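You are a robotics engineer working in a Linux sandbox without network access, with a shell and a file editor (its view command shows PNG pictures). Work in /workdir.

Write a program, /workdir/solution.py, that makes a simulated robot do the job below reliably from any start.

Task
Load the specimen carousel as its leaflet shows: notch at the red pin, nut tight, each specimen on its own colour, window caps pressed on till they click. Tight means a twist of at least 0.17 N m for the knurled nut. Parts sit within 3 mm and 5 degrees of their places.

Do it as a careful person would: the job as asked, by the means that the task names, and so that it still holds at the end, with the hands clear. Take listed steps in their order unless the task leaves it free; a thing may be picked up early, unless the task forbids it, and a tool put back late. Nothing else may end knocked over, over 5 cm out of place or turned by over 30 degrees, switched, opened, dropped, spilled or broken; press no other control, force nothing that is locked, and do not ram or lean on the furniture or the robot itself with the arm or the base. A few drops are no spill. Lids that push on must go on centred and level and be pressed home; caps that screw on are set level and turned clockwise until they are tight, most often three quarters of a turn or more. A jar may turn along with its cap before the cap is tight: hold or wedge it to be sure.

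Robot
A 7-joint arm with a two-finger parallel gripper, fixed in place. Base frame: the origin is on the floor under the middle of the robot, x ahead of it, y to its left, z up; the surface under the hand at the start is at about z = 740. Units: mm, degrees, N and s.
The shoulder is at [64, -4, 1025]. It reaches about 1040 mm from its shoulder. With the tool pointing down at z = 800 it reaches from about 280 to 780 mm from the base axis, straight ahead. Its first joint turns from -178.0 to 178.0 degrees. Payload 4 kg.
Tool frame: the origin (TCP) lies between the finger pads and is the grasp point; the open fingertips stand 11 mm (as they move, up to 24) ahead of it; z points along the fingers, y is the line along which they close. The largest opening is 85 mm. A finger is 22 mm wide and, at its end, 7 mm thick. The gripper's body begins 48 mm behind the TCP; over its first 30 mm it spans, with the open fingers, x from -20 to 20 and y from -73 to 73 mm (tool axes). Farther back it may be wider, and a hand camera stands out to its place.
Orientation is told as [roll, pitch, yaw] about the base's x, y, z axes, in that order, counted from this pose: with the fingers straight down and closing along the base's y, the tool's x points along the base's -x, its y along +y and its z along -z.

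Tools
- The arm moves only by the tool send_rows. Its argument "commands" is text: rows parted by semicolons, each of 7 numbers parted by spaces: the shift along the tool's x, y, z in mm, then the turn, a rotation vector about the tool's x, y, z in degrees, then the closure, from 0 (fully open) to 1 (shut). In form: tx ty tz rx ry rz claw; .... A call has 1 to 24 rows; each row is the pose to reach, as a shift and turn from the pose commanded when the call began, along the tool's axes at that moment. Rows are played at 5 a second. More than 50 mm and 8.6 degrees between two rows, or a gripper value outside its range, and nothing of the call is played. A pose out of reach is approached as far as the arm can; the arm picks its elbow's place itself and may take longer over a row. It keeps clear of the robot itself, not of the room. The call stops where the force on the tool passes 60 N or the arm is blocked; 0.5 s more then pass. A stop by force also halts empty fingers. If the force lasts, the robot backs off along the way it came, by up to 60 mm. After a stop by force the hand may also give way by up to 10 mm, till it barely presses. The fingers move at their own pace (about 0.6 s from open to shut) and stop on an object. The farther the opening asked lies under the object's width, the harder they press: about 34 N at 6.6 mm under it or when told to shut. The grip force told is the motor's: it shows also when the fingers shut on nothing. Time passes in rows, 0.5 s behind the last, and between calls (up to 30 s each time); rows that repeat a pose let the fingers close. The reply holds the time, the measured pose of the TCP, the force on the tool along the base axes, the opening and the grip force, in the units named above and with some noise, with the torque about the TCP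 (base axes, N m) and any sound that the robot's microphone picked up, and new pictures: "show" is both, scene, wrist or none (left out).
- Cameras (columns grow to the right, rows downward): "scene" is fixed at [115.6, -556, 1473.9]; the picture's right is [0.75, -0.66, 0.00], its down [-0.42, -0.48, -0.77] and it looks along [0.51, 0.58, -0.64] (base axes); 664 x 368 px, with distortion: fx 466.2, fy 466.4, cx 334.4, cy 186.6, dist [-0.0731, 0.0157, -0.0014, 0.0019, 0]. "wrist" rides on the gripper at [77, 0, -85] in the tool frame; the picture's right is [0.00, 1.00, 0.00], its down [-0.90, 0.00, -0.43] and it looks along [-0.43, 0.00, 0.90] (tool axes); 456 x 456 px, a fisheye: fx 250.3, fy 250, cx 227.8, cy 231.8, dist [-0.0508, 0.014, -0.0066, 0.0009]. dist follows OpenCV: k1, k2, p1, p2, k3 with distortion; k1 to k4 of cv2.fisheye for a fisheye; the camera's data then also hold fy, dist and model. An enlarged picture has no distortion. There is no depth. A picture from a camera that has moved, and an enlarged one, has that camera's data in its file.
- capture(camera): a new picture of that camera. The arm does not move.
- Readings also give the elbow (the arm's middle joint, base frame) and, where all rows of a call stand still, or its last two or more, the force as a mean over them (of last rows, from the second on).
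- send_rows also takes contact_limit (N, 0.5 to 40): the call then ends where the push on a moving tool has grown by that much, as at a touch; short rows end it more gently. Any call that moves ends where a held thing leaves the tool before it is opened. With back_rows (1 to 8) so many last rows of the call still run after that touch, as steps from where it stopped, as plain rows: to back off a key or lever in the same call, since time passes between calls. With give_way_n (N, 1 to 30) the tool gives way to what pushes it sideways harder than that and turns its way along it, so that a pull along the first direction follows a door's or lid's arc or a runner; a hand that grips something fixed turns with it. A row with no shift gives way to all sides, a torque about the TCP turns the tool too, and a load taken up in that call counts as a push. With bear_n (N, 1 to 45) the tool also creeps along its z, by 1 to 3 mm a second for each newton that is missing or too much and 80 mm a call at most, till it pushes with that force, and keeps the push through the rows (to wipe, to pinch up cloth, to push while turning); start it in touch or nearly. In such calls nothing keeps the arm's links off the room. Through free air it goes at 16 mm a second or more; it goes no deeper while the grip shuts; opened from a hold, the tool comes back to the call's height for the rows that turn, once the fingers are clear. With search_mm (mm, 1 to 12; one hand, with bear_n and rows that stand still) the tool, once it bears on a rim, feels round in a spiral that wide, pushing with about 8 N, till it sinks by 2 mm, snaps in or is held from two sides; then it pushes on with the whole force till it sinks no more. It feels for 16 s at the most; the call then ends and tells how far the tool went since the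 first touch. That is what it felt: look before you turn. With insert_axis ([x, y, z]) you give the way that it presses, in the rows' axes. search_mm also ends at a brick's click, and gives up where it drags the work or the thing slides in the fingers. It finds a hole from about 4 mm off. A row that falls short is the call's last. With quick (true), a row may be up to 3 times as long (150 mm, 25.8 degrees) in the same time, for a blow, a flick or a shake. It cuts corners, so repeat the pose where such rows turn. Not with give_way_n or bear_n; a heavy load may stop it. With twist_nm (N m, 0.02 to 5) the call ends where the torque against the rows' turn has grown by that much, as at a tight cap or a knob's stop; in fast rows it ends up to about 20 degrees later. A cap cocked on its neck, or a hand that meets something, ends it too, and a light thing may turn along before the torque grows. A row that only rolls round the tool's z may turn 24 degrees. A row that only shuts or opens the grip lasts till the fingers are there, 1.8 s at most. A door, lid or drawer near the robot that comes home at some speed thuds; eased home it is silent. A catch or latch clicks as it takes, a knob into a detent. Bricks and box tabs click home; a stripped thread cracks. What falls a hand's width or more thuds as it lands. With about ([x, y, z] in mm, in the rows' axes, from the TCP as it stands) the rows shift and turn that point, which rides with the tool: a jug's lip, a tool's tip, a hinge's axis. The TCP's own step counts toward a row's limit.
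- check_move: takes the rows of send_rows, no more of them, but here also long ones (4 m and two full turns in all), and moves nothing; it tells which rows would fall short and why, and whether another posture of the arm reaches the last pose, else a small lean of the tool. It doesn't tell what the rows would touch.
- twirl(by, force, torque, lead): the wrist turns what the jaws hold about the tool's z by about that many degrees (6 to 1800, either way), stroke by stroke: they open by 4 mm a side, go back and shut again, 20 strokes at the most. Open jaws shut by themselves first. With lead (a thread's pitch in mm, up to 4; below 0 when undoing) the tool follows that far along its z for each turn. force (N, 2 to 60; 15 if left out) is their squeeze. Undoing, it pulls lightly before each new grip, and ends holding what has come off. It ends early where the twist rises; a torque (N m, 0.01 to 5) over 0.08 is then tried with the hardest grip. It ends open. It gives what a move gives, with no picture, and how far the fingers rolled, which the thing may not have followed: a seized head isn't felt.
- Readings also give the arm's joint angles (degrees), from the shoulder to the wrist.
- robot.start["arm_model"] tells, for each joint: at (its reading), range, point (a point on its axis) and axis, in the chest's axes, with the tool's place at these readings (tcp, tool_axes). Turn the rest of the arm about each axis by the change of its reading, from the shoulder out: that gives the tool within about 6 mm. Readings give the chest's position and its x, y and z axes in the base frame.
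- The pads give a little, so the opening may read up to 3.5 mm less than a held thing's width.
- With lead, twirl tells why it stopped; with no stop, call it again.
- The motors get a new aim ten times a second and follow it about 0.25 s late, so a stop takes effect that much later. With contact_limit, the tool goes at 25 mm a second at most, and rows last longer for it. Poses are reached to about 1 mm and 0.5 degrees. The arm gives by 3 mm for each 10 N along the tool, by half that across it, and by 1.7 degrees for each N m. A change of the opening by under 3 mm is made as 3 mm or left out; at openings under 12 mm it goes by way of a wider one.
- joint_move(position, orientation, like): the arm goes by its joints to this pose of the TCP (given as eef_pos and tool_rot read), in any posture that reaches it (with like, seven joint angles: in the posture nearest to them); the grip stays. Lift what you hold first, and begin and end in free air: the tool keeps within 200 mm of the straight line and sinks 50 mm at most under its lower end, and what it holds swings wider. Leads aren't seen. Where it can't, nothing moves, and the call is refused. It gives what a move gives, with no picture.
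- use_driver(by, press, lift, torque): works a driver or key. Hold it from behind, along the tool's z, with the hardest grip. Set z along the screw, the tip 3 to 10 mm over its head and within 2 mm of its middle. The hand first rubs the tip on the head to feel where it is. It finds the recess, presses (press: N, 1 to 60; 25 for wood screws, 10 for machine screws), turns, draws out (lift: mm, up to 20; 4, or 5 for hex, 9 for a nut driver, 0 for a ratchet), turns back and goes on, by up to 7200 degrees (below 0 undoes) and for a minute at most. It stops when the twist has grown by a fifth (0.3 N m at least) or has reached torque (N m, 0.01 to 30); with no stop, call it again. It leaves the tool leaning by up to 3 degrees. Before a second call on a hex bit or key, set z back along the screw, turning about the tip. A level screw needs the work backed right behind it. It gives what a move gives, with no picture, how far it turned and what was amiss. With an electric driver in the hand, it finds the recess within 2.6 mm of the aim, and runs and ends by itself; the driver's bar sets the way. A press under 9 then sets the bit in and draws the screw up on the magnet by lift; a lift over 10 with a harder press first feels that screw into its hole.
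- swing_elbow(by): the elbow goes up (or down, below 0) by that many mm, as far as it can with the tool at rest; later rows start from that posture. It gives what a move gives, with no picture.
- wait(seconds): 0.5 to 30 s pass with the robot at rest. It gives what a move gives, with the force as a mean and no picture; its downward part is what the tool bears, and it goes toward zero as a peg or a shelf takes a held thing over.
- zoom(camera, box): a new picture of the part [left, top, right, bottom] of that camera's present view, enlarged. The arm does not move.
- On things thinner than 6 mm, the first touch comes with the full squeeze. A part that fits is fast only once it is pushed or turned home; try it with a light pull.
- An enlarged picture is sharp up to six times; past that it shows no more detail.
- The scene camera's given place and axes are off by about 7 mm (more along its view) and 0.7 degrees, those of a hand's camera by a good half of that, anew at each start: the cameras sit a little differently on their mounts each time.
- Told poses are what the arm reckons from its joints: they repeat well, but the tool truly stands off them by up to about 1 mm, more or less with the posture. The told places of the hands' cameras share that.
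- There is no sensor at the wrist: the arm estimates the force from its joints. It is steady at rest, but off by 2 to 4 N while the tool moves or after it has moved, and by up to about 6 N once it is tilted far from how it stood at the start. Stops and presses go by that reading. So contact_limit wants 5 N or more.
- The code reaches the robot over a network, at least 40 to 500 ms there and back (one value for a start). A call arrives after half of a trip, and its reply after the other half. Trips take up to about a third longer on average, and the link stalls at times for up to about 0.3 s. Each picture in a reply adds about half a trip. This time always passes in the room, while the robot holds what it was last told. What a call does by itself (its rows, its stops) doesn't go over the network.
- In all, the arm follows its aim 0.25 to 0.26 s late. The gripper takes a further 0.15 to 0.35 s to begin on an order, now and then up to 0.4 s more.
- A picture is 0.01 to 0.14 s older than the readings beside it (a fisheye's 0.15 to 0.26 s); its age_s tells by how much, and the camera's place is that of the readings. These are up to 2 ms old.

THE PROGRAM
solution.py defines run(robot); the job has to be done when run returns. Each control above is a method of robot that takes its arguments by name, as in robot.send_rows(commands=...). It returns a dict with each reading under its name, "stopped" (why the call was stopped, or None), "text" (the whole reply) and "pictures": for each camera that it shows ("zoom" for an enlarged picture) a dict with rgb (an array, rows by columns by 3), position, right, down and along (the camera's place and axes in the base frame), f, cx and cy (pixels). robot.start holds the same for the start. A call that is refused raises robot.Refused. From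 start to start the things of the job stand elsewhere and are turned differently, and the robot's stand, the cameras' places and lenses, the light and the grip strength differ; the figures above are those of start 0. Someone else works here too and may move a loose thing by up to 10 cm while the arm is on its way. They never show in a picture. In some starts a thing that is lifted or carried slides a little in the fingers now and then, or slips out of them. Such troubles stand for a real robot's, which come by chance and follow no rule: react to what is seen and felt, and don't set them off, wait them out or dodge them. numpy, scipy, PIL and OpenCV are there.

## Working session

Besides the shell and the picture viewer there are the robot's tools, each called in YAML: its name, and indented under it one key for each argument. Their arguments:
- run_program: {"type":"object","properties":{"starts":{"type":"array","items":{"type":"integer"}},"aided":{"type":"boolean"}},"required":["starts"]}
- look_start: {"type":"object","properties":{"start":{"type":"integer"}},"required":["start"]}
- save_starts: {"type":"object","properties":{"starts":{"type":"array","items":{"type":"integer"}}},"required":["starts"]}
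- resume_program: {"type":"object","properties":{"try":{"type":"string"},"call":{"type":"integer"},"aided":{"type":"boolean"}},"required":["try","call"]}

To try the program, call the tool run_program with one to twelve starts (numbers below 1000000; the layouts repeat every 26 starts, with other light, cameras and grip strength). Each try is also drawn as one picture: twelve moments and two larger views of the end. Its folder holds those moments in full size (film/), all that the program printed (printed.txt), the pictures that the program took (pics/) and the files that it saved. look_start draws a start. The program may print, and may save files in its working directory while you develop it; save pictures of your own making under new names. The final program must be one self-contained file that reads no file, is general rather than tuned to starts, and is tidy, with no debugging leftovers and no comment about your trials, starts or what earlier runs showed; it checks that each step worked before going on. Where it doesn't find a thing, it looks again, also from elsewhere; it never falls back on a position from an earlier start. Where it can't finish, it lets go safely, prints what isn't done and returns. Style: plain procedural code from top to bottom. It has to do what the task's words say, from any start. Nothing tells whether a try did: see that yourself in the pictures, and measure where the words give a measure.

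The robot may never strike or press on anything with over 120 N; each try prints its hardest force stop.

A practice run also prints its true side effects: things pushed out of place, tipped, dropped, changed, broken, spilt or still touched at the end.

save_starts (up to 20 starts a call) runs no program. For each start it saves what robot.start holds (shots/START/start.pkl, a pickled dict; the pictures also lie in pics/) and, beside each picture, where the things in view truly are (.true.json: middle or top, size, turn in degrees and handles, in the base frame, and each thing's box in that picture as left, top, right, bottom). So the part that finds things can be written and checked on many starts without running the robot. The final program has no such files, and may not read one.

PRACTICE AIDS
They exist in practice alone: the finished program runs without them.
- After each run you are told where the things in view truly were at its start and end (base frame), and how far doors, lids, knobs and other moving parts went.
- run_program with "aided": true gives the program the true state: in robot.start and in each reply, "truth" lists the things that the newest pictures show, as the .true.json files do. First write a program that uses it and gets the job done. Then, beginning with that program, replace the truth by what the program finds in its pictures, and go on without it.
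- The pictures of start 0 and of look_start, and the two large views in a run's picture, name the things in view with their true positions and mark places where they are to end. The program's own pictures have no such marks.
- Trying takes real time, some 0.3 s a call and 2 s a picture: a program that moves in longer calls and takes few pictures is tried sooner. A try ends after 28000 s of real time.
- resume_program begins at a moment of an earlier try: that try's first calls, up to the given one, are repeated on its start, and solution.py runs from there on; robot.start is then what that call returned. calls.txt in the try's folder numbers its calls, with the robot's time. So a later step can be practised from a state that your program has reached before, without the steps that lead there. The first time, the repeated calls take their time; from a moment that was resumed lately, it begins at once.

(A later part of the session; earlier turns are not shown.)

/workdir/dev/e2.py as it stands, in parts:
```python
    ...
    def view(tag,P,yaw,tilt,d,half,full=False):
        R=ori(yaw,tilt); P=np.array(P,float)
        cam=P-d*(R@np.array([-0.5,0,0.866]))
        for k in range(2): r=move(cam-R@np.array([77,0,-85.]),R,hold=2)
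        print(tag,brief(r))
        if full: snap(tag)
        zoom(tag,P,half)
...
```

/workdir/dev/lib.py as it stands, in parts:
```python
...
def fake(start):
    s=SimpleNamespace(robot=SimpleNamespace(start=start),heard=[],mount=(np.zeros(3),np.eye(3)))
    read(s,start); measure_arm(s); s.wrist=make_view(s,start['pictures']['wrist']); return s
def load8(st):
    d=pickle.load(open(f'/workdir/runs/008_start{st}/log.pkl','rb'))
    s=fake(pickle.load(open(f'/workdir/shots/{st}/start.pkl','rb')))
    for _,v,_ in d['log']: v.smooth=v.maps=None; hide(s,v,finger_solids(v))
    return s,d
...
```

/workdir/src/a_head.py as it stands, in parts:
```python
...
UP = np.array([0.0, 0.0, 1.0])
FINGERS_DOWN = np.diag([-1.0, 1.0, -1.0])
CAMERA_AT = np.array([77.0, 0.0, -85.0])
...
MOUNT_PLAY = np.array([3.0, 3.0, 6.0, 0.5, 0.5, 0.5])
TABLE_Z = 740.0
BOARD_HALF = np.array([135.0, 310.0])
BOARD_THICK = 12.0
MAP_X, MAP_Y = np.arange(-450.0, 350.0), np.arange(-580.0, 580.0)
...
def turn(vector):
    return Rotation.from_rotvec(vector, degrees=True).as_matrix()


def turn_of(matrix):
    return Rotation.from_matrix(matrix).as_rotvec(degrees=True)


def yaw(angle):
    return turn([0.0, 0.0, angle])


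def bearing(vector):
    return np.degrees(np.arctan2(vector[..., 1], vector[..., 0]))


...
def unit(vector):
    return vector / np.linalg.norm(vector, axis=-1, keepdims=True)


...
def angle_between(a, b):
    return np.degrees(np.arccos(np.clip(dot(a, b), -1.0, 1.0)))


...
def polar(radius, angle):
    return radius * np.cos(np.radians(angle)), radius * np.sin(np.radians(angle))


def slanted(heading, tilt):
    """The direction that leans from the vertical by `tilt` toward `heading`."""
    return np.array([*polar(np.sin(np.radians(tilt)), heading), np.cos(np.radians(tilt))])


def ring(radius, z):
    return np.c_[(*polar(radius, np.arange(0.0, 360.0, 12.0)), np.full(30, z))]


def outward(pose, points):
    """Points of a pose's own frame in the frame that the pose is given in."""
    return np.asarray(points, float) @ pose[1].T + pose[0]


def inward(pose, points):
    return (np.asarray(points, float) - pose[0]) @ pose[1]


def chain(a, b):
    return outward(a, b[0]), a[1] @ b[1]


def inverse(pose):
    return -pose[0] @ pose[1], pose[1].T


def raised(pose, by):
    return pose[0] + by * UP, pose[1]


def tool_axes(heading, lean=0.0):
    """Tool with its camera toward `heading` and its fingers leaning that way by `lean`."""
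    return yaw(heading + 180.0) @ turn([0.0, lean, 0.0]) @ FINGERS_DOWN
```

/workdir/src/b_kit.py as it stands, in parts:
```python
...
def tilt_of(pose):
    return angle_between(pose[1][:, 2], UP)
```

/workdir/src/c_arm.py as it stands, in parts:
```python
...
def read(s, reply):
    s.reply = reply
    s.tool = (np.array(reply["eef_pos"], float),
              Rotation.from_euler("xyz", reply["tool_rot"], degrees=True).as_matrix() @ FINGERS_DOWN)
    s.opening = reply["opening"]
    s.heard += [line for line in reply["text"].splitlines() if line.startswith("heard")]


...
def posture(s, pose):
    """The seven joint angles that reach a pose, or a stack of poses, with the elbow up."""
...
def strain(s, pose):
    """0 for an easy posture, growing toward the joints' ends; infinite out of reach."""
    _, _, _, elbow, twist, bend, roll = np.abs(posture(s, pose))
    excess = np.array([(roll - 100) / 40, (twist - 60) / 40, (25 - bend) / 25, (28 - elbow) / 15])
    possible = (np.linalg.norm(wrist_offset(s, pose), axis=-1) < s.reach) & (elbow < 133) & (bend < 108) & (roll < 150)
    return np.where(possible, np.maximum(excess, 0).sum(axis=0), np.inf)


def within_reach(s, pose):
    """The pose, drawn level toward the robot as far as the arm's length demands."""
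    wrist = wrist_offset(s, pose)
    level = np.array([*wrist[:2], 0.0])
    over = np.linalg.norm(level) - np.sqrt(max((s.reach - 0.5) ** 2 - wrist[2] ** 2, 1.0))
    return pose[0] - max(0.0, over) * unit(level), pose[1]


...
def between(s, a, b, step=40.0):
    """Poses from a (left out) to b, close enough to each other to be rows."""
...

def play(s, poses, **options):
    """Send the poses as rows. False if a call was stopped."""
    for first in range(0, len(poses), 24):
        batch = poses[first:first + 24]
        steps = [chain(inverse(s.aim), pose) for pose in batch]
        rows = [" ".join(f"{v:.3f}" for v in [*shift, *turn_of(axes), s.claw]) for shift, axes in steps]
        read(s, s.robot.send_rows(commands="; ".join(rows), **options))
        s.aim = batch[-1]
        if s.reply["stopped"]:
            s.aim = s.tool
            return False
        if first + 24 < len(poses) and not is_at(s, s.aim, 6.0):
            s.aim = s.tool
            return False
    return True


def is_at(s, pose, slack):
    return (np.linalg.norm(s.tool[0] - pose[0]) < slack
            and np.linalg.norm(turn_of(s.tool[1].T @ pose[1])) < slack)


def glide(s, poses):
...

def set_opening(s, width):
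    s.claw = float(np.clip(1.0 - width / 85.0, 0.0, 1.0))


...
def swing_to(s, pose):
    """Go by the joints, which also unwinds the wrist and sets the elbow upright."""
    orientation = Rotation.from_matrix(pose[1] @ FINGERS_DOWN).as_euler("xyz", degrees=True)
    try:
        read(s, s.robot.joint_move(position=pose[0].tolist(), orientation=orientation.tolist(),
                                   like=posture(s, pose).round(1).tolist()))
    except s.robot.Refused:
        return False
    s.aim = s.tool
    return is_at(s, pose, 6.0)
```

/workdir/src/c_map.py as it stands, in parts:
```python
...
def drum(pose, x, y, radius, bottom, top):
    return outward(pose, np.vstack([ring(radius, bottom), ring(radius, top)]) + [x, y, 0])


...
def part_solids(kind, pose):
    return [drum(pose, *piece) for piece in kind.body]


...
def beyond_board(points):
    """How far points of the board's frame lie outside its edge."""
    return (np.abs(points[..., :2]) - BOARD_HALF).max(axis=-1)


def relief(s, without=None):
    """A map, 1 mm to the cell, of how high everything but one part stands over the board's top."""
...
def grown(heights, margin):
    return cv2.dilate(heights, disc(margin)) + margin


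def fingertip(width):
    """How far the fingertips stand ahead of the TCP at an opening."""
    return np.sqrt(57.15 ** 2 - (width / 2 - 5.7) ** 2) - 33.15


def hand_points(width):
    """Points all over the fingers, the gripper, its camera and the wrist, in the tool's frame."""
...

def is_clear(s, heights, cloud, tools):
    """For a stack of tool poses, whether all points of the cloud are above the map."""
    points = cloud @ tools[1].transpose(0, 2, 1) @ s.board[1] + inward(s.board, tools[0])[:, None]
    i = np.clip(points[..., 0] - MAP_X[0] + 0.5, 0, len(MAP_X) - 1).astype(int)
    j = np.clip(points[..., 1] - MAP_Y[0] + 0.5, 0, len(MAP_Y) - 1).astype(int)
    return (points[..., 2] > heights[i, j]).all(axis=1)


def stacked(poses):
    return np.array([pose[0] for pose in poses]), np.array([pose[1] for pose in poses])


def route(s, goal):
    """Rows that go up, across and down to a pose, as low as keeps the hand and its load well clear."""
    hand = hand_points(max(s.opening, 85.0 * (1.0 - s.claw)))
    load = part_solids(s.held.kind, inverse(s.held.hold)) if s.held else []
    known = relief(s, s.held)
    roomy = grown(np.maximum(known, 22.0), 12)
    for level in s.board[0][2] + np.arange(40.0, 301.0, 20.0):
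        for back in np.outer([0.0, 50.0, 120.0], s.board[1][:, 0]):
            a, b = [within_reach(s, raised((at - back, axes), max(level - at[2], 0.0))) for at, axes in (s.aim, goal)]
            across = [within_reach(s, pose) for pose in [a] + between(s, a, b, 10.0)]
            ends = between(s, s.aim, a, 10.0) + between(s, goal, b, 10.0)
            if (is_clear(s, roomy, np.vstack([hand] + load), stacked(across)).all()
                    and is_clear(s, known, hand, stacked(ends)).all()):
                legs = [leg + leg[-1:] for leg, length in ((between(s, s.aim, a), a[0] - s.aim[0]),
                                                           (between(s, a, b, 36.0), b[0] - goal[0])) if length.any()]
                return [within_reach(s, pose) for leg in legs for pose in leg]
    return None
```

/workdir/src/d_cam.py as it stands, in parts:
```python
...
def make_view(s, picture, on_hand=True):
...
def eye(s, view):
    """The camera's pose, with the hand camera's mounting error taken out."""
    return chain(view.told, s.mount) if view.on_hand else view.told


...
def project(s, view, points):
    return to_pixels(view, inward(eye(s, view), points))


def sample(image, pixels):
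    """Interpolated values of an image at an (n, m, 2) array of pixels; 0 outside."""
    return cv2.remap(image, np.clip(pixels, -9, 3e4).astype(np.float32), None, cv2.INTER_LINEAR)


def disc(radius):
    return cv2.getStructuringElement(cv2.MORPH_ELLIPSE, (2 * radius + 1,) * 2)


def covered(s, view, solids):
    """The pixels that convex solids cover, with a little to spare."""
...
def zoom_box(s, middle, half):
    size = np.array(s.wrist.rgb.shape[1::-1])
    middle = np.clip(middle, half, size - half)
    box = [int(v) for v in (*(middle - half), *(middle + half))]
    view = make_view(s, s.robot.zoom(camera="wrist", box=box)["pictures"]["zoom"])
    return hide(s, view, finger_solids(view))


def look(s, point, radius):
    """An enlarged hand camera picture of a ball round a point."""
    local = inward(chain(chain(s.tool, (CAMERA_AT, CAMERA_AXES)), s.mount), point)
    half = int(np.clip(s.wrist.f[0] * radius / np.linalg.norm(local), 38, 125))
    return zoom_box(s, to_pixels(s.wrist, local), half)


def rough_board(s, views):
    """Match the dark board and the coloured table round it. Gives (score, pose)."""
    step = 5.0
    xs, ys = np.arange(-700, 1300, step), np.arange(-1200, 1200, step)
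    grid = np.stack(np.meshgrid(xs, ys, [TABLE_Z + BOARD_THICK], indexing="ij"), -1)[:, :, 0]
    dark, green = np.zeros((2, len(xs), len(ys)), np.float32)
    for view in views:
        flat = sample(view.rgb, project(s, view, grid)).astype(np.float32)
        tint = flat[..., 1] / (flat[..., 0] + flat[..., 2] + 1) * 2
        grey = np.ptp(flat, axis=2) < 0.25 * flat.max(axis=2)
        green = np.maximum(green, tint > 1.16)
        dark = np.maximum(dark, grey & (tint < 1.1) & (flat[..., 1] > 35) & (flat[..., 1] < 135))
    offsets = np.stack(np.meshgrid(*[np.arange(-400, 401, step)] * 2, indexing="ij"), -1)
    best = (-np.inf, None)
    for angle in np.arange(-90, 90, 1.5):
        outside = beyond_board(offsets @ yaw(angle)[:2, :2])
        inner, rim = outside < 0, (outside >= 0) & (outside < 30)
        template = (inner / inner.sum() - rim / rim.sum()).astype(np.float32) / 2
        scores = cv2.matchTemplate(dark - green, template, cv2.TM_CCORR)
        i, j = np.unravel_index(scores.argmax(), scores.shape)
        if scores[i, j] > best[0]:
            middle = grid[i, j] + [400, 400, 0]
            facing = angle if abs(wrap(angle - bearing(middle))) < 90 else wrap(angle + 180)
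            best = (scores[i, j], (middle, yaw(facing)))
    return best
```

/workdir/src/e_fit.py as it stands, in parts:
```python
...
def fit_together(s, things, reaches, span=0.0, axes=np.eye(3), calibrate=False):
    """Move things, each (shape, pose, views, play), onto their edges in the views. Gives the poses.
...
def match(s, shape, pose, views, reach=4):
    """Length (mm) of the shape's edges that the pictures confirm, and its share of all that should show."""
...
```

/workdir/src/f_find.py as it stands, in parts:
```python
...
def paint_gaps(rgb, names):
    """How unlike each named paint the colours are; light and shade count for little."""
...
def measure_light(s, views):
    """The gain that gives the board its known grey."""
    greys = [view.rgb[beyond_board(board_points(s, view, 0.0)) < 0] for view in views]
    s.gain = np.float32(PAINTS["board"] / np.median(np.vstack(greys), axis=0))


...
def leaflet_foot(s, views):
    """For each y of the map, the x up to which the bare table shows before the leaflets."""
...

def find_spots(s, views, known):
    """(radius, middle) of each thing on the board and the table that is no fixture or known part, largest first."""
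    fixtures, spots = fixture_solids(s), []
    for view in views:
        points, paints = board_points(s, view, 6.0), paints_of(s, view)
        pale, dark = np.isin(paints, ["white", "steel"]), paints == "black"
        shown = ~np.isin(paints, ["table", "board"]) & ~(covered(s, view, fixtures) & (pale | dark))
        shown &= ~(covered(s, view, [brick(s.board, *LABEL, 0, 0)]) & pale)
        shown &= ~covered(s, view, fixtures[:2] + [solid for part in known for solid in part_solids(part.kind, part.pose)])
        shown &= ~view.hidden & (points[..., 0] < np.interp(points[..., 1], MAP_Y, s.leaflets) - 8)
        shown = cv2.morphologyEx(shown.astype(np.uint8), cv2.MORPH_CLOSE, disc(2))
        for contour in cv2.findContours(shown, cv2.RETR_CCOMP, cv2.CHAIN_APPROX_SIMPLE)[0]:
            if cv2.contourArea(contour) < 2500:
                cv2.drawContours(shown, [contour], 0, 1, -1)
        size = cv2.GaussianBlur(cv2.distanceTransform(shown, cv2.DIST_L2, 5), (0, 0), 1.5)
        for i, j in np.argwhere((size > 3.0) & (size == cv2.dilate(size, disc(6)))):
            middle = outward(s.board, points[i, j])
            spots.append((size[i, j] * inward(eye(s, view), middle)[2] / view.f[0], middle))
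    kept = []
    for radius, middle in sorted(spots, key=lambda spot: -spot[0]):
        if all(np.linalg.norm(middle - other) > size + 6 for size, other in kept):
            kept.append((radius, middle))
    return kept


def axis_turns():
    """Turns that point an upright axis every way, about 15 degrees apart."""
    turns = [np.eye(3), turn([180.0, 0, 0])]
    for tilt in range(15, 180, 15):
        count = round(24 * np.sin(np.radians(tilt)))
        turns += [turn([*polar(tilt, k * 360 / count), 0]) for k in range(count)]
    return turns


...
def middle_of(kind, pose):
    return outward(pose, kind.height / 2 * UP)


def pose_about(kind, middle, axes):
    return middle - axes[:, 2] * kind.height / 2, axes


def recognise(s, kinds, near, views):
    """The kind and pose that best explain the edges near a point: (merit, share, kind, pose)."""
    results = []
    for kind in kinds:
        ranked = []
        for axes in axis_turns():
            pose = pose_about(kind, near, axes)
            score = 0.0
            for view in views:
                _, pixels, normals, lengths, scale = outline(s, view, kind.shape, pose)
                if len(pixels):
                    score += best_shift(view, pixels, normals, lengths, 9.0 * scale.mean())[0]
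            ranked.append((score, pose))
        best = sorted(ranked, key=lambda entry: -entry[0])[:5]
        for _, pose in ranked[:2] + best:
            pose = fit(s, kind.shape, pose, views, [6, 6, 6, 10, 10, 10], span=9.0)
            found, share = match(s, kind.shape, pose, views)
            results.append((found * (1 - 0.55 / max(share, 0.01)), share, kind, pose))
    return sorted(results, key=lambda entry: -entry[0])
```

```bash
cd /workdir && python - <<'E'
import re
f=open('src/f_find.py').read()
a=f.index('def axis_turns():'); b=f.index('def recognise(')
f=f[:a]+f[b:]
f=f.replace('for axes in axis_turns():','for axes in kind.turns:')
f=f.replace('"""The kind and pose that best explain the edges near a point: (merit, share, kind, pose)."""','"""Kinds and poses that explain the edges near a point, as (merit, share, kind, pose), the best first."""')
f=f.replace('''        shown &= ~view.hidden & (points[..., 0] < np.interp(points[..., 1], MAP_Y, s.leaflets) - 8)
''','''        shown &= ~view.hidden & (points[..., 0] < np.interp(points[..., 1], MAP_Y, s.leaflets) - 8)
        shown &= table_top(points, paints)
''')
f=f.replace('''def find_spots(''','''def table_top(points, paints):
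    """The part of a picture that shows the table or what is on it."""
    bare = cv2.erode(np.uint8((paints == "table") | (beyond_board(points) < 0)), disc(5))
    if bare.any():
        cv2.fillConvexPoly(bare, cv2.convexHull(cv2.findNonZero(bare)), 1)
    return bare > 0


def find_spots(''')
f=f.rstrip('\n')+'''


def tones_of(s, views, kind, pose):
    """How unlike each of its kind's colours a part looks."""
    body = drum(pose, 0, 0, 0.45 * kind.width, *kind.band)
    pixels = np.vstack([view.rgb[covered(s, view, [body])] for view in views])
    return np.percentile(paint_gaps(pixels * s.gain, kind.colours), 35, axis=0)


def ring_pixels(s, views, pose, radius, z):
    """The colours that the pictures show along a ring round a pose's axis."""
    return np.vstack([sample(view.rgb, project(s, view, outward(pose, ring(radius, z)))[None])[0] for view in views])


def specimen_contrast(s, views, pose):
    """How much the middle of a mount's top face stands out from its rim; None if no picture shows that face."""
    facing = [view for view in views if angle_between(unit(inward(pose, eye(s, view)[0])), UP) < 65]
    if not facing:
        return None
    middle, rim = [np.log(np.median(ring_pixels(s, facing, pose, r, MOUNT.height), axis=0) + 12) for r in (2.0, 9.5)]
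    return np.linalg.norm(middle - rim)


def right_way_up(s, views, pose):
    """A mount's outline is the same both ways up: its top is the end that carries the specimen."""
    flipped = pose_about(MOUNT, middle_of(MOUNT, pose), pose[1] @ turn([180.0, 0, 0]))
    contrasts = [specimen_contrast(s, views, choice) for choice in (pose, flipped)]
    return (pose, flipped)[np.argmax([0.35 if contrast is None else contrast for contrast in contrasts])]


def height_over_floor(s, kind, pose):
    """How far a part's lowest point is above the board or table under its middle."""
    floor = -BOARD_THICK * (beyond_board(inward(s.board, middle_of(kind, pose))) > 0)
    return inward(s.board, np.vstack(part_solids(kind, pose)))[:, 2].min() - floor


def at_rest(s, views, kind, pose):
    """A pose that is nearly square on the board or table, made exactly so."""
    square = 90.0 * round(tilt_of(pose) / 90)
    axis = pose[1][:, 2]
    correction = turn(unit(np.cross(UP, axis) + 1e-9) * (square - tilt_of(pose)))
    level = pose_about(kind, middle_of(kind, pose), correction @ pose[1])
    lift = height_over_floor(s, kind, level)
    if abs(square - tilt_of(pose)) > 8 or abs(lift) > 2.5:
        return pose
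    return fit(s, kind.shape, raised(level, -lift), views, [3, 3, 0, 0, 0, 5], (6, 4, 4))


def identify(s, kinds, near, views):
    """The part that the pictures show near a point, or None."""
    for _, share, kind, pose in recognise(s, kinds, near, views):
        if share < 0.7:
            continue
        pose = at_rest(s, views, kind, right_way_up(s, views, pose) if kind is MOUNT else pose)
        tones = tones_of(s, views, kind, pose)
        if tones.min() < 0.4 and height_over_floor(s, kind, pose) > (-2.5 if tilt_of(pose) < 8 else -13):
            return SimpleNamespace(kind=kind, pose=pose, tones=tones, hold=None, seated=False)
    return None

'''
open('src/f_find.py','w').write(f)

f=open('src/c_map.py').read()
a=f.index('def is_clear(')
f=f[:a]+'''def is_clear(s, heights, cloud, tools):
    """For a stack of tool poses, whether all points of the cloud are above the map (or each of several maps)."""
    points = cloud @ (tools[1].transpose(0, 2, 1) @ s.board[1]) + inward(s.board, tools[0])[:, None]
    i = np.clip(points[..., 0] - MAP_X[0] + 0.5, 0, len(MAP_X) - 1).astype(int)
    j = np.clip(points[..., 1] - MAP_Y[0] + 0.5, 0, len(MAP_Y) - 1).astype(int)
    return (points[..., 2] > heights[..., i, j]).all(axis=-1)


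def stacked(poses):
    return np.array([pose[0] for pose in poses]), np.array([pose[1] for pose in poses])


def roomy_relief(s):
    """The map with room to spare, also for parts that have not been seen."""
    return np.maximum(grown(relief(s, s.held), 12), 28.0)


def route(s, goal):
    """Rows that go up, across and down to a pose, as low as keeps the hand and its load well clear."""
    load = part_solids(s.held.kind, inverse(s.held.hold)) if s.held else []
    cloud = np.vstack([hand_points(s.opening), hand_points(max(s.opening, 85.0 * (1.0 - s.claw)))] + load)
    roomy = roomy_relief(s)
    for level in s.board[0][2] + np.arange(40.0, 321.0, 10.0):
        a, b = [within_reach(s, raised(pose, max(level - pose[0][2], 0.0))) for pose in (s.aim, goal)]
        if is_clear(s, roomy, cloud, stacked([within_reach(s, pose) for pose in [a] + between(s, a, b, 10.0)])).all():
            break
    rows = []
    for start, end in ((s.aim, a), (a, b), (b, goal)):
        if not is_near(start, end, 0.01):
            rows += [within_reach(s, pose) for pose in between(s, start, end) + [end]]
    return rows + [goal]


def withdraw(s):
    """Go up and back to an easy posture before the board."""
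    glide(s, [within_reach(s, pose) for pose in between(s, s.aim, raised(s.aim, max(REST_Z - s.aim[0][2], 0.0)))])
    return swing_to(s, (outward(s.board, [-200, 0, REST_Z - s.board[0][2]]), tool_axes(bearing(s.board[1][:, 0]), 10)))


def grips(s, kind):
    return abs(s.opening - kind.width + 1.0) < 3.5


def travel(s, goal):
    """Bring the tool, and what it holds, to a pose. True if both arrived."""
    for _ in range(2):
        arrived = glide(s, route(s, goal))
        if s.held and not grips(s, s.held.kind):
            return False
        if arrived:
            return True
        withdraw(s)
    return False

'''
open('src/c_map.py','w').write(f)

f=open('src/c_arm.py').read()
a=f.index('def play('); b=f.index('def set_opening')
f=f[:a]+'''def play(s, poses, **options):
    """Send the poses as rows. False if a call was stopped or fell short."""
    for first in range(0, len(poses), 24):
        batch = poses[first:first + 24]
        steps = [chain(inverse(s.aim), pose) for pose in batch]
        rows = [" ".join(f"{v:.3f}" for v in [*shift, *turn_of(axes), s.claw]) for shift, axes in steps]
        read(s, s.robot.send_rows(commands="; ".join(rows), **options))
        s.aim = batch[-1]
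        if s.reply["stopped"] or not is_near(s.tool, s.aim, 6.0):
            s.aim = s.tool
            return False
    return True


def glide(s, poses):
    """Move through free air. True if the tool arrived."""
    done = play(s, poses)
    s.aim = s.tool
    return done


'''+f[b:]
f=f.replace('return is_at(s, pose, 6.0)','return is_near(s.tool, pose, 6.0)')
open('src/c_arm.py','w').write(f)

f=open('src/a_head.py').read()
f=f.replace('''def tool_axes(''','''def is_near(a, b, slack):
    """Whether two poses differ by less than that many mm and degrees."""
    return np.linalg.norm(a[0] - b[0]) < slack and np.linalg.norm(turn_of(a[1].T @ b[1])) < slack


def tool_axes(''')
f=f.replace('TABLE_Z = 740.0\n','TABLE_Z = 740.0\nREST_Z = 1040.0\n')
open('src/a_head.py','w').write(f)
E
cat > src/g_look.py <<'E'
# ---------------------------------------------------------------- looking about

RAYS = unit(np.array([[-0.45, 0, 0.893], [-0.26, 0, 0.966], [-0.42, 0.375, 0.83], [-0.42, -0.375, 0.83]]))
VIEW_AXES = np.array([turn([*polar(lean, side), 0]) @ tool_axes(heading) for heading in range(0, 360, 15)
                      for lean, side in [(0, 0)] + [(lean, side) for lean in (15, 30) for side in range(0, 360, 45)]])
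SURVEYS = [[(-130, 0), (-130, 250), (70, 250), (70, 0), (70, -250), (-130, -250)],
           [(-60, -135), (-60, 135), (60, 135), (60, 400), (-200, 400), (-260, 135), (-260, -135), (-200, -400),
            (60, -400), (60, -135)]]


def look_from(s, point, radius, directions, distance=165.0):
    """Enlarged pictures of a point from about these (heading, tilt) directions, as far as the arm gets there."""
    axes, rays = np.repeat(VIEW_AXES, len(RAYS), axis=0), np.tile(RAYS, (len(VIEW_AXES), 1))
    sights = np.einsum("nij,nj->ni", axes, rays)
    tools = (point - axes @ CAMERA_AT - distance * sights, axes)
    costs = strain(s, tools) + angle_between(axes[..., 2], -UP) / 20
    roomy, hand, views = roomy_relief(s), hand_points(85.0), []
    set_opening(s, 85.0)
    for direction in directions:
        roll = np.abs(posture(s, tools)[6] - posture(s, s.aim)[6])
        total = costs + roll / 70 + angle_between(-sights, slanted(*direction)) / 5
        order = np.argsort(total)[:min(150, np.isfinite(total).sum())]
        order = order[is_clear(s, roomy, hand, (tools[0][order], axes[order]))]
        if len(order) and travel(s, (tools[0][order[0]], axes[order[0]])):
            views.append(look(s, point, radius))
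    return views


def survey(s, stops):
    """Pictures straight down from above these points of the board's frame."""
    axes, views = tool_axes(bearing(s.board[1][:, 0]), 10.0), []
    set_opening(s, 85.0)
    for x, y in stops:
        if travel(s, within_reach(s, (outward(s.board, [x, y, 330]) - axes @ CAMERA_AT, axes))):
            views.append(zoom_box(s, s.wrist.centre - [0, 72], 105))
    return views


def find_stand(s):
    """Find the board and the stand, and with them how the hand camera sits. Gives the survey, or None."""
    level = [20, 20, 0, 0, 0, 3]
    views = [make_view(s, s.robot.start["pictures"]["scene"], False)]
    for _ in range(3):
        s.mount = (np.zeros(3), np.eye(3))
        s.board = s.stand = rough_board(s, views)
        s.leaflets = np.full(len(MAP_Y), BOARD_HALF[0])
        withdraw(s)
        views = survey(s, SURVEYS[0])
        s.board = s.stand = fit(s, BOARD, rough_board(s, views), views, level, (20, 20, 14, 10, 8, 6))
        ahead = bearing(s.board[1][:, 0])
        close = look_from(s, outward(s.board, 25 * UP), 85, [(ahead - 90, 26), (ahead, 3), (ahead + 90, 26)], 200)
        stand = fit(s, STAND, s.board, close, [20, 20, 0, 0, 0, 0.3], (6, 4, 3), span=25, calibrate=True)
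        board = fit(s, BOARD, (stand[0], s.board[1]), views, level, (9, 6, 4))
        s.board, s.stand = fit_together(s, [(BOARD, board, views, level), (STAND, stand, close, level)],
                                        (9, 9, 6, 6, 4, 4, 3, 3), calibrate=True)
        if match(s, STAND, s.stand, close)[1] > 0.8:
            measure_light(s, views)
            s.leaflets = leaflet_foot(s, views)
            return views
        views.append(make_view(s, s.robot.capture(camera="scene")["pictures"]["scene"], False))
    return None


def inspect(s, kinds, near):
    """Look at a place from two sides, and at a part that isn't upright also toward its ends. Gives it, or None."""
    radius, distance = (78, 200) if kinds[0] is PLATE else (34, 165)
    ahead = bearing(s.board[1][:, 0])
    side = 55 if inward(s.board, s.aim[0])[1] > inward(s.board, near)[1] else -55
    views = look_from(s, near, radius, [(ahead + side, 28), (ahead - side, 28)], distance)
    part = identify(s, kinds, near, views) if views else None
    if part and tilt_of(part.pose) > 8:
        near, heading = middle_of(part.kind, part.pose), bearing(part.pose[1][:, 2])
        views += look_from(s, near, radius, [(heading, 42), (heading + 180, 42)], distance)
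        part = identify(s, [part.kind], near, views)
    return part


def missing_kinds(s):
    return [kind for kind in KINDS if sum(part.kind is kind for part in s.parts) < len(kind.colours)]


def distance_to(part, point):
    return np.linalg.norm((middle_of(part.kind, part.pose) - point)[:2])


def add_part(s, kinds, near):
    """Inspect a place and note the part that is there, if it is a new one."""
    part = inspect(s, kinds, near) if kinds else None
    if part and all(other.kind is not part.kind or distance_to(other, middle_of(part.kind, part.pose)) > 8
                    for other in s.parts):
        s.parts.append(part)
        return True
    return False


def take_stock(s, views):
    """Bring the list of loose parts into line with a survey."""
    spots = find_spots(s, views, [part for part in s.parts if part.seated])
    s.parts = [part for part in s.parts if part.seated or any(distance_to(part, at) < 14 for _, at in spots)]
    for radius, at in sorted(spots, key=lambda spot: (spot[0] < 35, spot[0] < 4, -inward(s.board, spot[1])[1])):
        if all(distance_to(part, at) > part.kind.radius + 6 for part in s.parts):
            add_part(s, [kind for kind in missing_kinds(s) if (kind is PLATE) == (radius > 35)], at + 3 * UP)


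def search(s, kind):
    """Look all over the table till no part of a kind is missing. True if none is."""
    for stops in SURVEYS:
        if any(kind is other for other in missing_kinds(s)):
            take_stock(s, survey(s, stops))
    return all(kind is not other for other in missing_kinds(s))

E
cat > src/h_plan.py <<'E'
# ---------------------------------------------------------------- choosing a grip

SPINS = np.array([yaw(angle) for angle in range(0, 360, 5)])
MARGINS, CRAMPED = (1, 2, 4), np.array([np.inf, 5.0, 1.5, 0.0])
PICK_GAP, RELEASE_GAP = 5.0, 2.5


def holds_for(kind):
    """The ways in which the pads can take a part, as (cost, tool pose in the part's frame), the best first."""
    tip, holds = fingertip(kind.width), []
    band = np.outer(np.arange(*kind.band, 0.5) + 0.25, UP)
    for pitch in [0] + [side * pitch for pitch in (10, 20, 30, 45, 60, 90, 120, 135) for side in (-1, 1)]:
        axes = turn([0.0, pitch, 0.0]) @ FINGERS_DOWN
        for across in (0, -4, 4, -7.5, 7.5):
            for depth in (-3, -1, 1, 2, 3, 5, 7):
                hold = (band.mean(axis=0) - axes @ [across, 0, tip - depth], axes)
                x, _, z = inward(hold, band).T
                contact = np.clip(np.minimum(tip - z, 11 - np.abs(x)), 0, 4).sum() / 8
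                corner = outward(hold, [[-11, 0, tip], [11, 0, tip]])[:, 2].min()
                if contact > 3.0 and (kind is not PLATE or corner > 11.4):
                    holds.append((max(10 - contact, 0) * 0.7 + abs(across) / 4 + abs(depth) / 50, hold))
    return sorted(holds, key=lambda entry: entry[0])


def grip_costs(s, maps, clouds, pose, hold, per_degree):
    """What it costs to hold a part at a pose, for each spin about its axis; infinite where it can't be done."""
    turns = pose[1] @ SPINS
    tools = (pose[0] + turns @ hold[0], turns @ hold[1])
    lean, skew = angle_between(tools[1][..., 2], -UP), np.abs(angle_between(tools[1][..., 1], UP) - 90)
    costs = np.where((lean < 62) & (skew < 12), lean * per_degree + skew / 2, np.inf)
    if np.isfinite(costs).any():
        costs += np.maximum(strain(s, tools), strain(s, raised(tools, 45.0)))
        open_to = np.isfinite(costs)
        costs[open_to] += CRAMPED[is_clear(s, maps, clouds, (tools[0][open_to], tools[1][open_to])).sum(axis=0)]
    return costs


def make_goal(pose, entry=0.0, cost=0.0, seat=None, drop=0.0):
    return SimpleNamespace(pose=pose, entry=entry, cost=cost, seat=seat, drop=drop)


def resting_places(s, part):
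    """Where a part can be set down for a better grip: upright, or on its side so as to be turned further."""
    kind, goals = part.kind, []
    others = [other for other in s.parts if other is not part]

    def room(point):
        return min([distance_to(other, point) - other.kind.radius for other in others] + [90.0])

    point = max((outward(s.board, [-215, y, -BOARD_THICK]) for y in (0, 60, -60, 120, -120, 180, -180)), key=room)
    if kind is STUB:
        holders = sorted((outward(s.board, [x, y, HOLDER_SEAT]) for x, y in HOLDERS), key=room)
        goals += [make_goal((at, np.eye(3)), kind.entry, 9.0) for at in holders[-2:] if room(at) > 10]
    else:
        goals.append(make_goal((point, part.pose[1] if kind is PLATE else np.eye(3)), cost=6.0))
    if tilt_of(part.pose) > 50:
        for side in (-105, 105):
            axes = yaw(bearing(point - s.shoulder) + side) @ turn([0.0, 90.0, 0.0])
            goals += [make_goal(pose_about(kind, point + (kind.radius + drop) * UP, axes), cost=22 + drop / 2, drop=drop)
                      for drop in (0.0, 4.0, 8.0, 11.0)]
    return goals


def plan_move(s, part, goals):
    """The cheapest way to take a part to one of the goals: its hold, its pose there and the goal. Or None."""
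    kind, best = part.kind, (np.inf, None)
    heights = relief(s, part)
    maps = np.array([grown(heights, margin) for margin in MARGINS])
    picking, releasing = [np.vstack([hand_points(kind.width), hand_points(kind.width + 2 * gap)])
                          for gap in (PICK_GAP, RELEASE_GAP)]
    for own, hold in holds_for(kind):
        taking = own + grip_costs(s, maps, picking, part.pose, hold, 1 / 15) if own < best[0] else np.inf
        square = np.allclose(hold[0][:2], 0) and np.allclose(hold[1], FINGERS_DOWN)
        for goal in goals:
            if np.min(taking) + goal.cost >= best[0] or goal.seat and kind is NUT and not square:
                continue
            leaving = goal.cost + grip_costs(s, maps, releasing, goal.pose, hold, 1 / 6 if goal.entry else 1 / 15)
            spins = [(taking + leaving).argmin()] * 2 if kind is PLATE else [taking.argmin(), leaving.argmin()]
            if taking[spins[0]] + leaving[spins[1]] < best[0]:
                first, second = SPINS[spins]
                plan = (chain((np.zeros(3), first), hold), (goal.pose[0], goal.pose[1] @ second @ first.T), goal)
                best = (taking[spins[0]] + leaving[spins[1]], plan)
    return best[1]

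E
python - <<'E'
f=open('/workdir/src/d_cam.py').read()
f=f.replace('Gives (score, pose)."""','Gives the board\'s pose."""').replace("    return best\n","    return best[1]\n")
open('/workdir/src/d_cam.py','w').write(f)
E
cat > dev/t_id.py <<'E'
exec(open('/workdir/dev/lib.py').read())
cal=pickle.load(open('/workdir/dev/cal.pkl','rb'))
K={'polished mount':MOUNT,'knurled nut':NUT,'tall stub':STUB,'window cap':CAP,'carousel plate':PLATE}
rng=np.random.default_rng(0); ims=[]
for st in cal:
    s,d=load8(st); s.mount,s.board,s.stand,pl=cal[st]
    measure_light(s,[v for t,v,_ in d['log'] if t=='survey'])
    groups={}
    for tag,v,t in d['log']:
        if tag=='part' and t['name'] in K: groups.setdefault(id(t),(t,[]))[1].append(v)
    for t,vs in groups.values():
        if t['tilt']<5 and st not in (0,6): continue
        t0=time.time(); k=K[t['name']]
        p=identify(s,[k],np.array(t['centre'])+rng.normal(0,2,3),vs)
        if not p: print(st,t['name'],t['tilt'],'none'); continue
        fl=pose_about(MOUNT, middle_of(MOUNT, p.pose), p.pose[1] @ turn([180.0, 0, 0]))
        print(st,t['name'],t['tilt'],round(tilt_of(p.pose),1),middle_of(k,p.pose)-t['centre'],p.tones,round(height_over_floor(s,k,p.pose),1),round(time.time()-t0,1),[specimen_contrast(s,vs,q) for q in (p.pose,fl)] if k is MOUNT else '')
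E
python dev/t_id.py
```

```text
0 polished mount 0 0.0 [ 0.03 -0.58 -0.  ] [0.06 1.27 0.81] -0.0 0.2 [np.float64(0.8018241394551751), None]
0 carousel plate 0 0.0 [-0.32 -0.92  0.5 ] [0.09] -0.0 0.5 
0 polished mount 0 0.0 [-0.01 -0.69 -0.  ] [1.43 0.1  0.61] 0.0 0.1 [np.float64(1.003017645878061), None]
0 polished mount 0 0.0 [-0.18 -0.77 -0.  ] [1.04 0.64 0.09] -0.0 0.1 [np.float64(1.5264311241968935), None]
0 knurled nut 0 0.7 [-0.17 -0.68  3.48] [0.15] 3.4 0.1 
0 tall stub 0 0.0 [-0.21 -0.32  0.  ] [0.52 1.34 0.81 0.91 1.53 0.07] -0.0 0.1 
0 window cap 0 0.0 [-0.28 -0.65  0.  ] [0.11 0.11 0.11] 0.0 0.2 
0 tall stub 0 0.0 [-0.08 -1.18  0.  ] [0.66 0.51 0.56 0.19 0.75 0.98] -0.0 0.1 
0 window cap 0 0.0 [-0.08 -0.87  0.  ] [0.12 0.12 0.12] 0.0 0.2 
0 tall stub 0 0.0 [-0.33 -0.81  0.  ] [0.09 1.08 0.6  0.66 1.33 0.57] 0.0 0.1 
0 tall stub 0 0.0 [ 0.06 -0.2   0.  ] [1.   0.12 0.86 0.35 0.41 1.35] -0.0 0.1 
0 window cap 0 0.0 [-0.38 -0.41  0.  ] [0.14 0.14 0.14] 0.0 0.6 
0 tall stub 0 0.0 [-0.62 -1.    0.  ] [0.55 0.87 0.07 0.53 1.04 0.74] 0.0 0.2 
0 tall stub 180 180.0 [-0.18 -0.57  0.  ] [0.48 0.87 0.19 0.53 1.04 0.7 ] 0.0 0.5 
3 polished mount 90 90.0 [-0.63  0.74  0.48] [0.12 1.31 0.9 ] -0.0 0.5 [None, None]
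3 window cap 31 30.7 [-0.57  0.19  2.18] [0.17 0.17 0.17] 2.1 1.1 
6 polished mount 0 0.0 [-0.01  0.73  0.  ] [1.03 0.6  0.11] -0.0 0.2 [np.float64(1.5341183278852497), None]
6 carousel plate 0 0.0 [-0.08  0.35  0.5 ] [0.03] 0.0 0.6 
6 polished mount 0 0.0 [-0.16  0.41  0.  ] [0.13 1.32 0.91] 0.0 0.1 [np.float64(0.8394447532882633), None]
6 polished mount 0 0.0 [0.44 0.32 0.  ] [1.44 0.1  0.58] -0.0 0.1 [np.float64(1.0847852646192524), None]
6 knurled nut 0 0.0 [0.27 0.07 0.  ] [0.14] -0.0 0.1 
6 tall stub 0 0.0 [-0.67  0.53  0.  ] [0.7  0.42 0.68 0.08 0.67 1.01] -0.0 0.1 
6 tall stub 0 0.0 [-0.49  0.24  0.  ] [0.56 1.17 0.83 0.76 1.36 0.08] 0.0 0.1 
6 window cap 0 0.0 [ 0.62  0.61 -0.  ] [0.17 0.17 0.17] -0.0 0.4 
6 window cap 0 0.0 [-0.35 -0.23 -0.  ] [0.13 0.13 0.13] 0.0 0.2 
6 tall stub 0 0.0 [-0.34  0.26 -0.  ] [1.24 0.39 0.97 0.54 0.15 1.51] 0.0 0.1 
6 tall stub 0 0.0 [ 0.19  0.07 -0.  ] [1.   0.16 0.82 0.37 0.44 1.35] -0.0 0.1 
6 tall stub 0 0.0 [-0.42  0.78 -0.  ] [0.09 1.09 0.55 0.71 1.35 0.58] 0.0 0.1 
6 tall stub 0 0.0 [ 0.02  0.14 -0.  ] [0.52 0.88 0.06 0.58 1.06 0.74] -0.0 0.1 
6 window cap 28 27.9 [-0.11  1.25  0.56] [0.13 0.13 0.13] 0.9 0.9 
7 window cap 31 29.3 [-0.67  0.09  1.09] [0.17 0.17 0.17] 1.2 0.7 
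9 tall stub 90 90.0 [0.54 0.51 0.32] [1.16 0.49 0.85 0.6  0.13 1.42] 0.0 0.4 
12 polished mount 90 90.0 [-0.3  -0.47  0.5 ] [1.04 0.57 0.08] 0.0 0.4 [None, None]
```

```bash
cd /workdir && cat > dev/t_plan.py <<'E'
exec(open('/workdir/dev/lib.py').read())
K={'polished mount':MOUNT,'knurled nut':NUT,'tall stub':STUB,'window cap':CAP,'carousel plate':PLATE}
rng=np.random.default_rng(0)
for st in map(int,sys.argv[1:]):
    s=fake(pickle.load(open(f'/workdir/shots/{st}/start.pkl','rb')))
    T={}
    for f in glob.glob(f'/workdir/shots/{st}/pics/*.true.json'):
        for t in json.load(open(f))['things']: T[(t['name'],tuple(t['centre']))]=t
    P=[t for t in T.values() if t['name']=='carousel plate'][0]
    a=P['yaw']+65; s.board=s.stand=(np.array(P['centre'])-yaw(a)@[52,215,10],yaw(a)); s.leaflets=np.full(len(MAP_Y),175.0)
    s.parts=[]
    for t in T.values():
        if t['name'] in K:
            k=K[t['name']]
            h=a-90 if k is CAP else rng.uniform(0,360)
            axes=yaw(a+25) if k is PLATE else yaw(h)@turn([0,t['tilt'],0])
            p=SimpleNamespace(kind=k,pose=pose_about(k,np.array(t['centre'],float),axes),seated=False)
            if t['tilt'] in (0,90,180): p.pose=raised(p.pose,-height_over_floor(s,k,p.pose))
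            s.parts.append(p)
    car=chain(s.stand,(PLATE_SEAT*UP,np.eye(3)))
    seats={'plate':[(0,0,0)],'nut':[(0,0,21)],'mount':[(*w,5) for w in WELLS],'cap':[(*w,5) for w in WELLS],'stub':[(*w,6) for w in SOCKETS]}
    print('start',st)
    for k in KINDS:
        for part,at in zip([p for p in s.parts if p.kind is k],seats[k.name]):
            for n in range(5):
                t0=time.time()
                plan=plan_move(s,part,[make_goal(chain(car,(np.array(at,float),np.eye(3))),k.entry,seat=True)]+resting_places(s,part))
                if not plan: print('  ',k.name,'NO PLAN',inward(s.board,part.pose[0]),tilt_of(part.pose),round(time.time()-t0,1)); break
                hold,pose,goal=plan
                A,B=chain(part.pose,hold),chain(pose,hold)
                maps=np.array([grown(relief(s,part),m) for m in (1,2,3,4)])
                cl=[is_clear(s,maps,hand_points(k.width+2*g),stacked([q])).sum() for q,g in((A,5),(B,2.5))]
                x,_,z=inward(hold,np.mean(k.band)*UP)
                print(f"   {k.name:6} tilt {tilt_of(part.pose):3.0f} pitch {angle_between(hold[1][:,2],-UP):3.0f} across {x:4.1f} depth {fingertip(k.width)-z:4.1f} lean {angle_between(A[1][:,2],-UP):2.0f}/{angle_between(B[1][:,2],-UP):2.0f} strain {strain(s,A):.1f}/{strain(s,B):.1f} room {cl[0]}/{cl[1]} j7 {posture(s,A)[6]:4.0f}/{posture(s,B)[6]:4.0f}",'seat' if goal.seat else f'park {tilt_of(goal.pose):.0f} drop {goal.drop}',round(time.time()-t0,1))
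                part.pose=raised(pose,-goal.drop)
                if goal.seat: break
E
python dev/t_plan.py 0 3 9 12
```

```text
start 0
   plate  tilt   0 pitch   0 across  0.0 depth  3.0 lean  0/ 0 strain 0.0/0.0 room 4/4 j7  -87/ -95 seat 0.3
   nut    tilt   0 pitch   0 across  0.0 depth  7.0 lean  0/ 0 strain 0.0/0.0 room 4/4 j7  -19/ -95 seat 0.4
   mount  tilt   0 pitch   0 across  0.0 depth -1.0 lean  0/ 0 strain 0.0/0.0 room 4/4 j7  -98/ -98 seat 2.3
   mount  tilt   0 pitch   0 across  0.0 depth -1.0 lean  0/ 0 strain 0.0/0.0 room 4/4 j7  -96/ -60 seat 2.5
   mount  tilt   0 pitch   0 across  0.0 depth -1.0 lean  0/ 0 strain 0.0/0.0 room 4/4 j7 -100/ -91 seat 2.4
   cap    tilt   0 pitch   0 across  0.0 depth  2.0 lean  0/ 0 strain 0.0/0.0 room 4/2 j7   90/ -83 seat 1.4
   cap    tilt   0 pitch   0 across  0.0 depth  2.0 lean  0/ 0 strain 0.0/0.0 room 4/3 j7  -94/ -55 seat 1.3
   cap    tilt   0 pitch   0 across  0.0 depth  2.0 lean  0/ 0 strain 0.0/0.0 room 4/2 j7  -88/ -81 seat 1.3
   stub   tilt 180 pitch 135 across -7.5 depth  1.0 lean 45/45 strain 0.0/0.0 room 2/3 j7  -10/  23 park 90 drop 11.0 0.8
   stub   tilt  90 pitch  90 across  0.0 depth  2.0 lean  0/ 0 strain 0.0/0.0 room 4/4 j7   76/  76 park 90 drop 0.0 0.8
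   stub   tilt  90 pitch  90 across  0.0 depth  2.0 lean  0/ 0 strain 0.0/0.0 room 4/4 j7   76/  76 park 90 drop 0.0 0.8
   stub   tilt  90 pitch  90 across  0.0 depth  2.0 lean  0/ 0 strain 0.0/0.0 room 4/4 j7   76/  76 park 90 drop 0.0 0.7
   stub   tilt  90 pitch  90 across  0.0 depth  2.0 lean  0/ 0 strain 0.0/0.0 room 4/4 j7   76/  76 park 90 drop 0.0 0.7
   stub   tilt   0 pitch   0 across  0.0 depth  1.0 lean  0/ 0 strain 0.0/0.0 room 4/4 j7  -16/  41 seat 1.3
   stub   tilt   0 pitch   0 across  7.5 depth  1.0 lean  0/ 0 strain 0.0/0.0 room 4/4 j7   22/ -75 seat 3.1
   stub   tilt   0 pitch   0 across  0.0 depth  3.0 lean  0/ 0 strain 0.0/0.0 room 4/2 j7  -93/  46 seat 1.9
   stub   tilt   0 pitch   0 across  4.0 depth  1.0 lean  0/ 0 strain 0.0/0.0 room 4/4 j7   23/  64 seat 2.5
   stub   tilt   0 pitch   0 across  0.0 depth  3.0 lean  0/ 0 strain 0.0/0.0 room 4/2 j7  -98/  -5 seat 2.5
start 3
   plate  tilt   0 pitch   0 across  0.0 depth  3.0 lean  0/ 0 strain 0.0/0.0 room 4/4 j7  -87/ -95 seat 0.2
   nut    tilt   0 pitch   0 across  0.0 depth  7.0 lean  0/ 0 strain 0.0/0.0 room 4/4 j7  -96/ -95 seat 0.3
   mount  tilt   0 pitch   0 across  0.0 depth -1.0 lean  0/ 0 strain 0.0/0.0 room 4/4 j7  -91/ -98 seat 2.7
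   mount  tilt   0 pitch   0 across  0.0 depth -1.0 lean  0/ 0 strain 0.0/0.0 room 4/4 j7  -97/ -55 seat 2.4
   mount  tilt  90 pitch  90 across  4.0 depth  3.0 lean  0/ 0 strain 0.0/0.0 room 2/4 j7   60/  76 park 90 drop 0.0 0.9
   mount  tilt  90 pitch  90 across  0.0 depth  3.0 lean  0/ 0 strain 0.0/0.0 room 4/4 j7   75/  75 park 90 drop 0.0 1.2
   mount  tilt  90 pitch  90 across  0.0 depth  3.0 lean  0/ 0 strain 0.0/0.0 room 4/4 j7   75/  75 park 90 drop 0.0 1.2
   mount  tilt  90 pitch  90 across  0.0 depth  3.0 lean  0/ 0 strain 0.0/0.0 room 4/4 j7   75/  75 park 90 drop 0.0 1.3
   mount  tilt  90 pitch  90 across  0.0 depth  3.0 lean  0/ 0 strain 0.0/0.0 room 4/4 j7   75/  75 park 90 drop 0.0 1.2
   cap    tilt   0 pitch   0 across  0.0 depth  2.0 lean  0/ 0 strain 0.2/0.0 room 4/2 j7   91/ -83 seat 1.6
   cap    tilt   0 pitch   0 across  0.0 depth  2.0 lean  0/ 0 strain 0.0/0.0 room 4/3 j7  100/ -55 seat 1.2
   cap    tilt  31 pitch  45 across  4.0 depth  3.0 lean 14/45 strain 0.4/0.0 room 4/3 j7  103/ -24 park 0 drop 0.0 1.8
   cap    tilt   0 pitch   0 across  0.0 depth  2.0 lean  0/ 0 strain 0.0/0.0 room 4/2 j7  -94/ -81 seat 1.5
   stub   tilt   0 pitch   0 across  0.0 depth  1.0 lean  0/ 0 strain 0.0/0.0 room 4/4 j7  -87/ -56 seat 2.2
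   stub   tilt   0 pitch  20 across  4.0 depth  2.0 lean 20/20 strain 0.0/0.0 room 2/2 j7  -12/ -84 park 0 drop 0.0 1.6
   stub   tilt   0 pitch   0 across  0.0 depth  1.0 lean  0/ 0 strain 0.0/0.0 room 4/1 j7   81/  61 seat 3.2
   stub   tilt   0 pitch   0 across  4.0 depth  1.0 lean  0/ 0 strain 0.0/0.0 room 4/4 j7   35/ -65 seat 3.4
   stub   tilt   0 pitch   0 across  0.0 depth  3.0 lean  0/ 0 strain 0.0/0.0 room 4/2 j7  -49/  46 seat 2.0
   stub   tilt   0 pitch   0 across  0.0 depth  1.0 lean  0/ 0 strain 0.0/0.0 room 4/4 j7   -8/ -92 seat 1.9
   stub   tilt   0 pitch  10 across -0.0 depth  3.0 lean 10/10 strain 0.0/0.0 room 3/2 j7    7/  -7 seat 2.0
start 9
   plate  tilt   0 pitch   0 across  0.0 depth  3.0 lean  0/ 0 strain 0.0/0.0 room 4/4 j7  -83/ -90 seat 0.2
   nut    tilt   0 pitch   0 across  0.0 depth  7.0 lean  0/ 0 strain 0.0/0.0 room 4/4 j7  -95/ -90 seat 0.3
   mount  tilt   0 pitch   0 across  4.0 depth -1.0 lean  0/ 0 strain 0.0/0.0 room 4/4 j7  -34/ -94 seat 2.4
   mount  tilt   0 pitch   0 across  0.0 depth -1.0 lean  0/ 0 strain 0.0/0.0 room 4/4 j7   28/ -55 seat 2.2
   mount  tilt   0 pitch   0 across  0.0 depth -1.0 lean  0/ 0 strain 0.0/0.0 room 4/4 j7  -68/ -87 seat 2.1
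   cap    tilt   0 pitch   0 across  0.0 depth  2.0 lean  0/ 0 strain 0.0/0.0 room 4/2 j7  -57/ -78 seat 1.0
   cap    tilt   0 pitch   0 across  0.0 depth  2.0 lean  0/ 0 strain 0.0/0.0 room 4/2 j7  -89/ -50 seat 1.0
   cap    tilt   0 pitch   0 across  0.0 depth  2.0 lean  0/ 0 strain 0.0/0.0 room 4/2 j7  -99/ -77 seat 1.1
   stub NO PLAN [-192.   -198.84   -5.65] 89.99999999999999 0.4
   stub   tilt   0 pitch   0 across  0.0 depth  1.0 lean  0/ 0 strain 0.0/0.0 room 4/4 j7  -88/  46 seat 2.1
   stub   tilt   0 pitch   0 across  0.0 depth  1.0 lean  0/ 0 strain 0.0/0.0 room 4/4 j7   98/ -40 seat 2.6
   stub   tilt   0 pitch   0 across  0.0 depth  3.0 lean  0/ 0 strain 0.0/0.0 room 4/2 j7  -68/  52 seat 2.4
   stub   tilt   0 pitch   0 across  0.0 depth  1.0 lean  0/ 0 strain 0.0/0.0 room 4/4 j7   94/ -87 seat 3.3
   stub   tilt   0 pitch  10 across -4.0 depth  2.0 lean 10/10 strain 0.0/0.0 room 2/2 j7  -10/  32 seat 2.0
start 12
   plate  tilt   0 pitch  10 across -0.0 depth  1.0 lean 10/10 strain 0.0/0.0 room 4/4 j7   -7/ -18 seat 0.4
   nut    tilt   0 pitch   0 across  0.0 depth  7.0 lean  0/ 0 strain 0.0/0.0 room 4/4 j7  -71/ -94 seat 0.4
   mount  tilt  90 pitch  90 across  0.0 depth  3.0 lean  0/ 0 strain 0.0/0.0 room 4/4 j7  -11/  75 park 90 drop 0.0 0.9
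   mount  tilt  90 pitch  90 across  0.0 depth  3.0 lean  0/ 0 strain 0.0/0.0 room 4/4 j7   75/  75 park 90 drop 0.0 1.3
   mount  tilt  90 pitch  90 across  0.0 depth  3.0 lean  0/ 0 strain 0.0/0.0 room 4/4 j7   75/  75 park 90 drop 0.0 1.5
   mount  tilt  90 pitch  90 across  0.0 depth  3.0 lean  0/ 0 strain 0.0/0.0 room 4/4 j7   75/  75 park 90 drop 0.0 1.5
   mount  tilt  90 pitch  90 across  0.0 depth  3.0 lean  0/ 0 strain 0.0/0.0 room 4/4 j7   75/  75 park 90 drop 0.0 1.4
   mount  tilt   0 pitch   0 across  0.0 depth -1.0 lean  0/ 0 strain 0.0/0.0 room 4/4 j7  -85/ -60 seat 2.4
   mount  tilt   0 pitch   0 across  0.0 depth -1.0 lean  0/ 0 strain 0.0/0.0 room 4/4 j7  -28/ -91 seat 2.4
   cap    tilt   0 pitch  10 across -0.0 depth -1.0 lean 10/10 strain 0.0/0.0 room 4/4 j7  -69/  87 seat 2.5
   cap    tilt   0 pitch   0 across  4.0 depth  2.0 lean  0/ 0 strain 0.2/0.0 room 4/3 j7   -2/ -65 seat 2.1
   cap    tilt   0 pitch  10 across  0.0 depth  1.0 lean 10/10 strain 0.0/0.0 room 4/2 j7  -20/-100 seat 2.1
   stub   tilt   0 pitch   0 across  0.0 depth  1.0 lean  0/ 0 strain 0.0/0.0 room 4/4 j7  -99/ -55 seat 2.2
   stub   tilt   0 pitch  10 across -0.0 depth  2.0 lean 10/10 strain 0.1/0.0 room 4/1 j7    0/  70 seat 2.7
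   stub   tilt   0 pitch   0 across  0.0 depth  1.0 lean  0/ 0 strain 0.0/0.0 room 4/4 j7  -34/ -49 seat 3.0
   stub   tilt   0 pitch   0 across  0.0 depth  3.0 lean  0/ 0 strain 0.0/0.0 room 4/2 j7   38/  47 seat 2.4
   stub   tilt   0 pitch   0 across  0.0 depth  1.0 lean  0/ 0 strain 0.0/0.0 room 4/4 j7  -52/ -92 seat 1.9
   stub   tilt   0 pitch   0 across  0.0 depth  3.0 lean  0/ 0 strain 0.0/0.0 room 4/2 j7   43/  -5 seat 2.6
```

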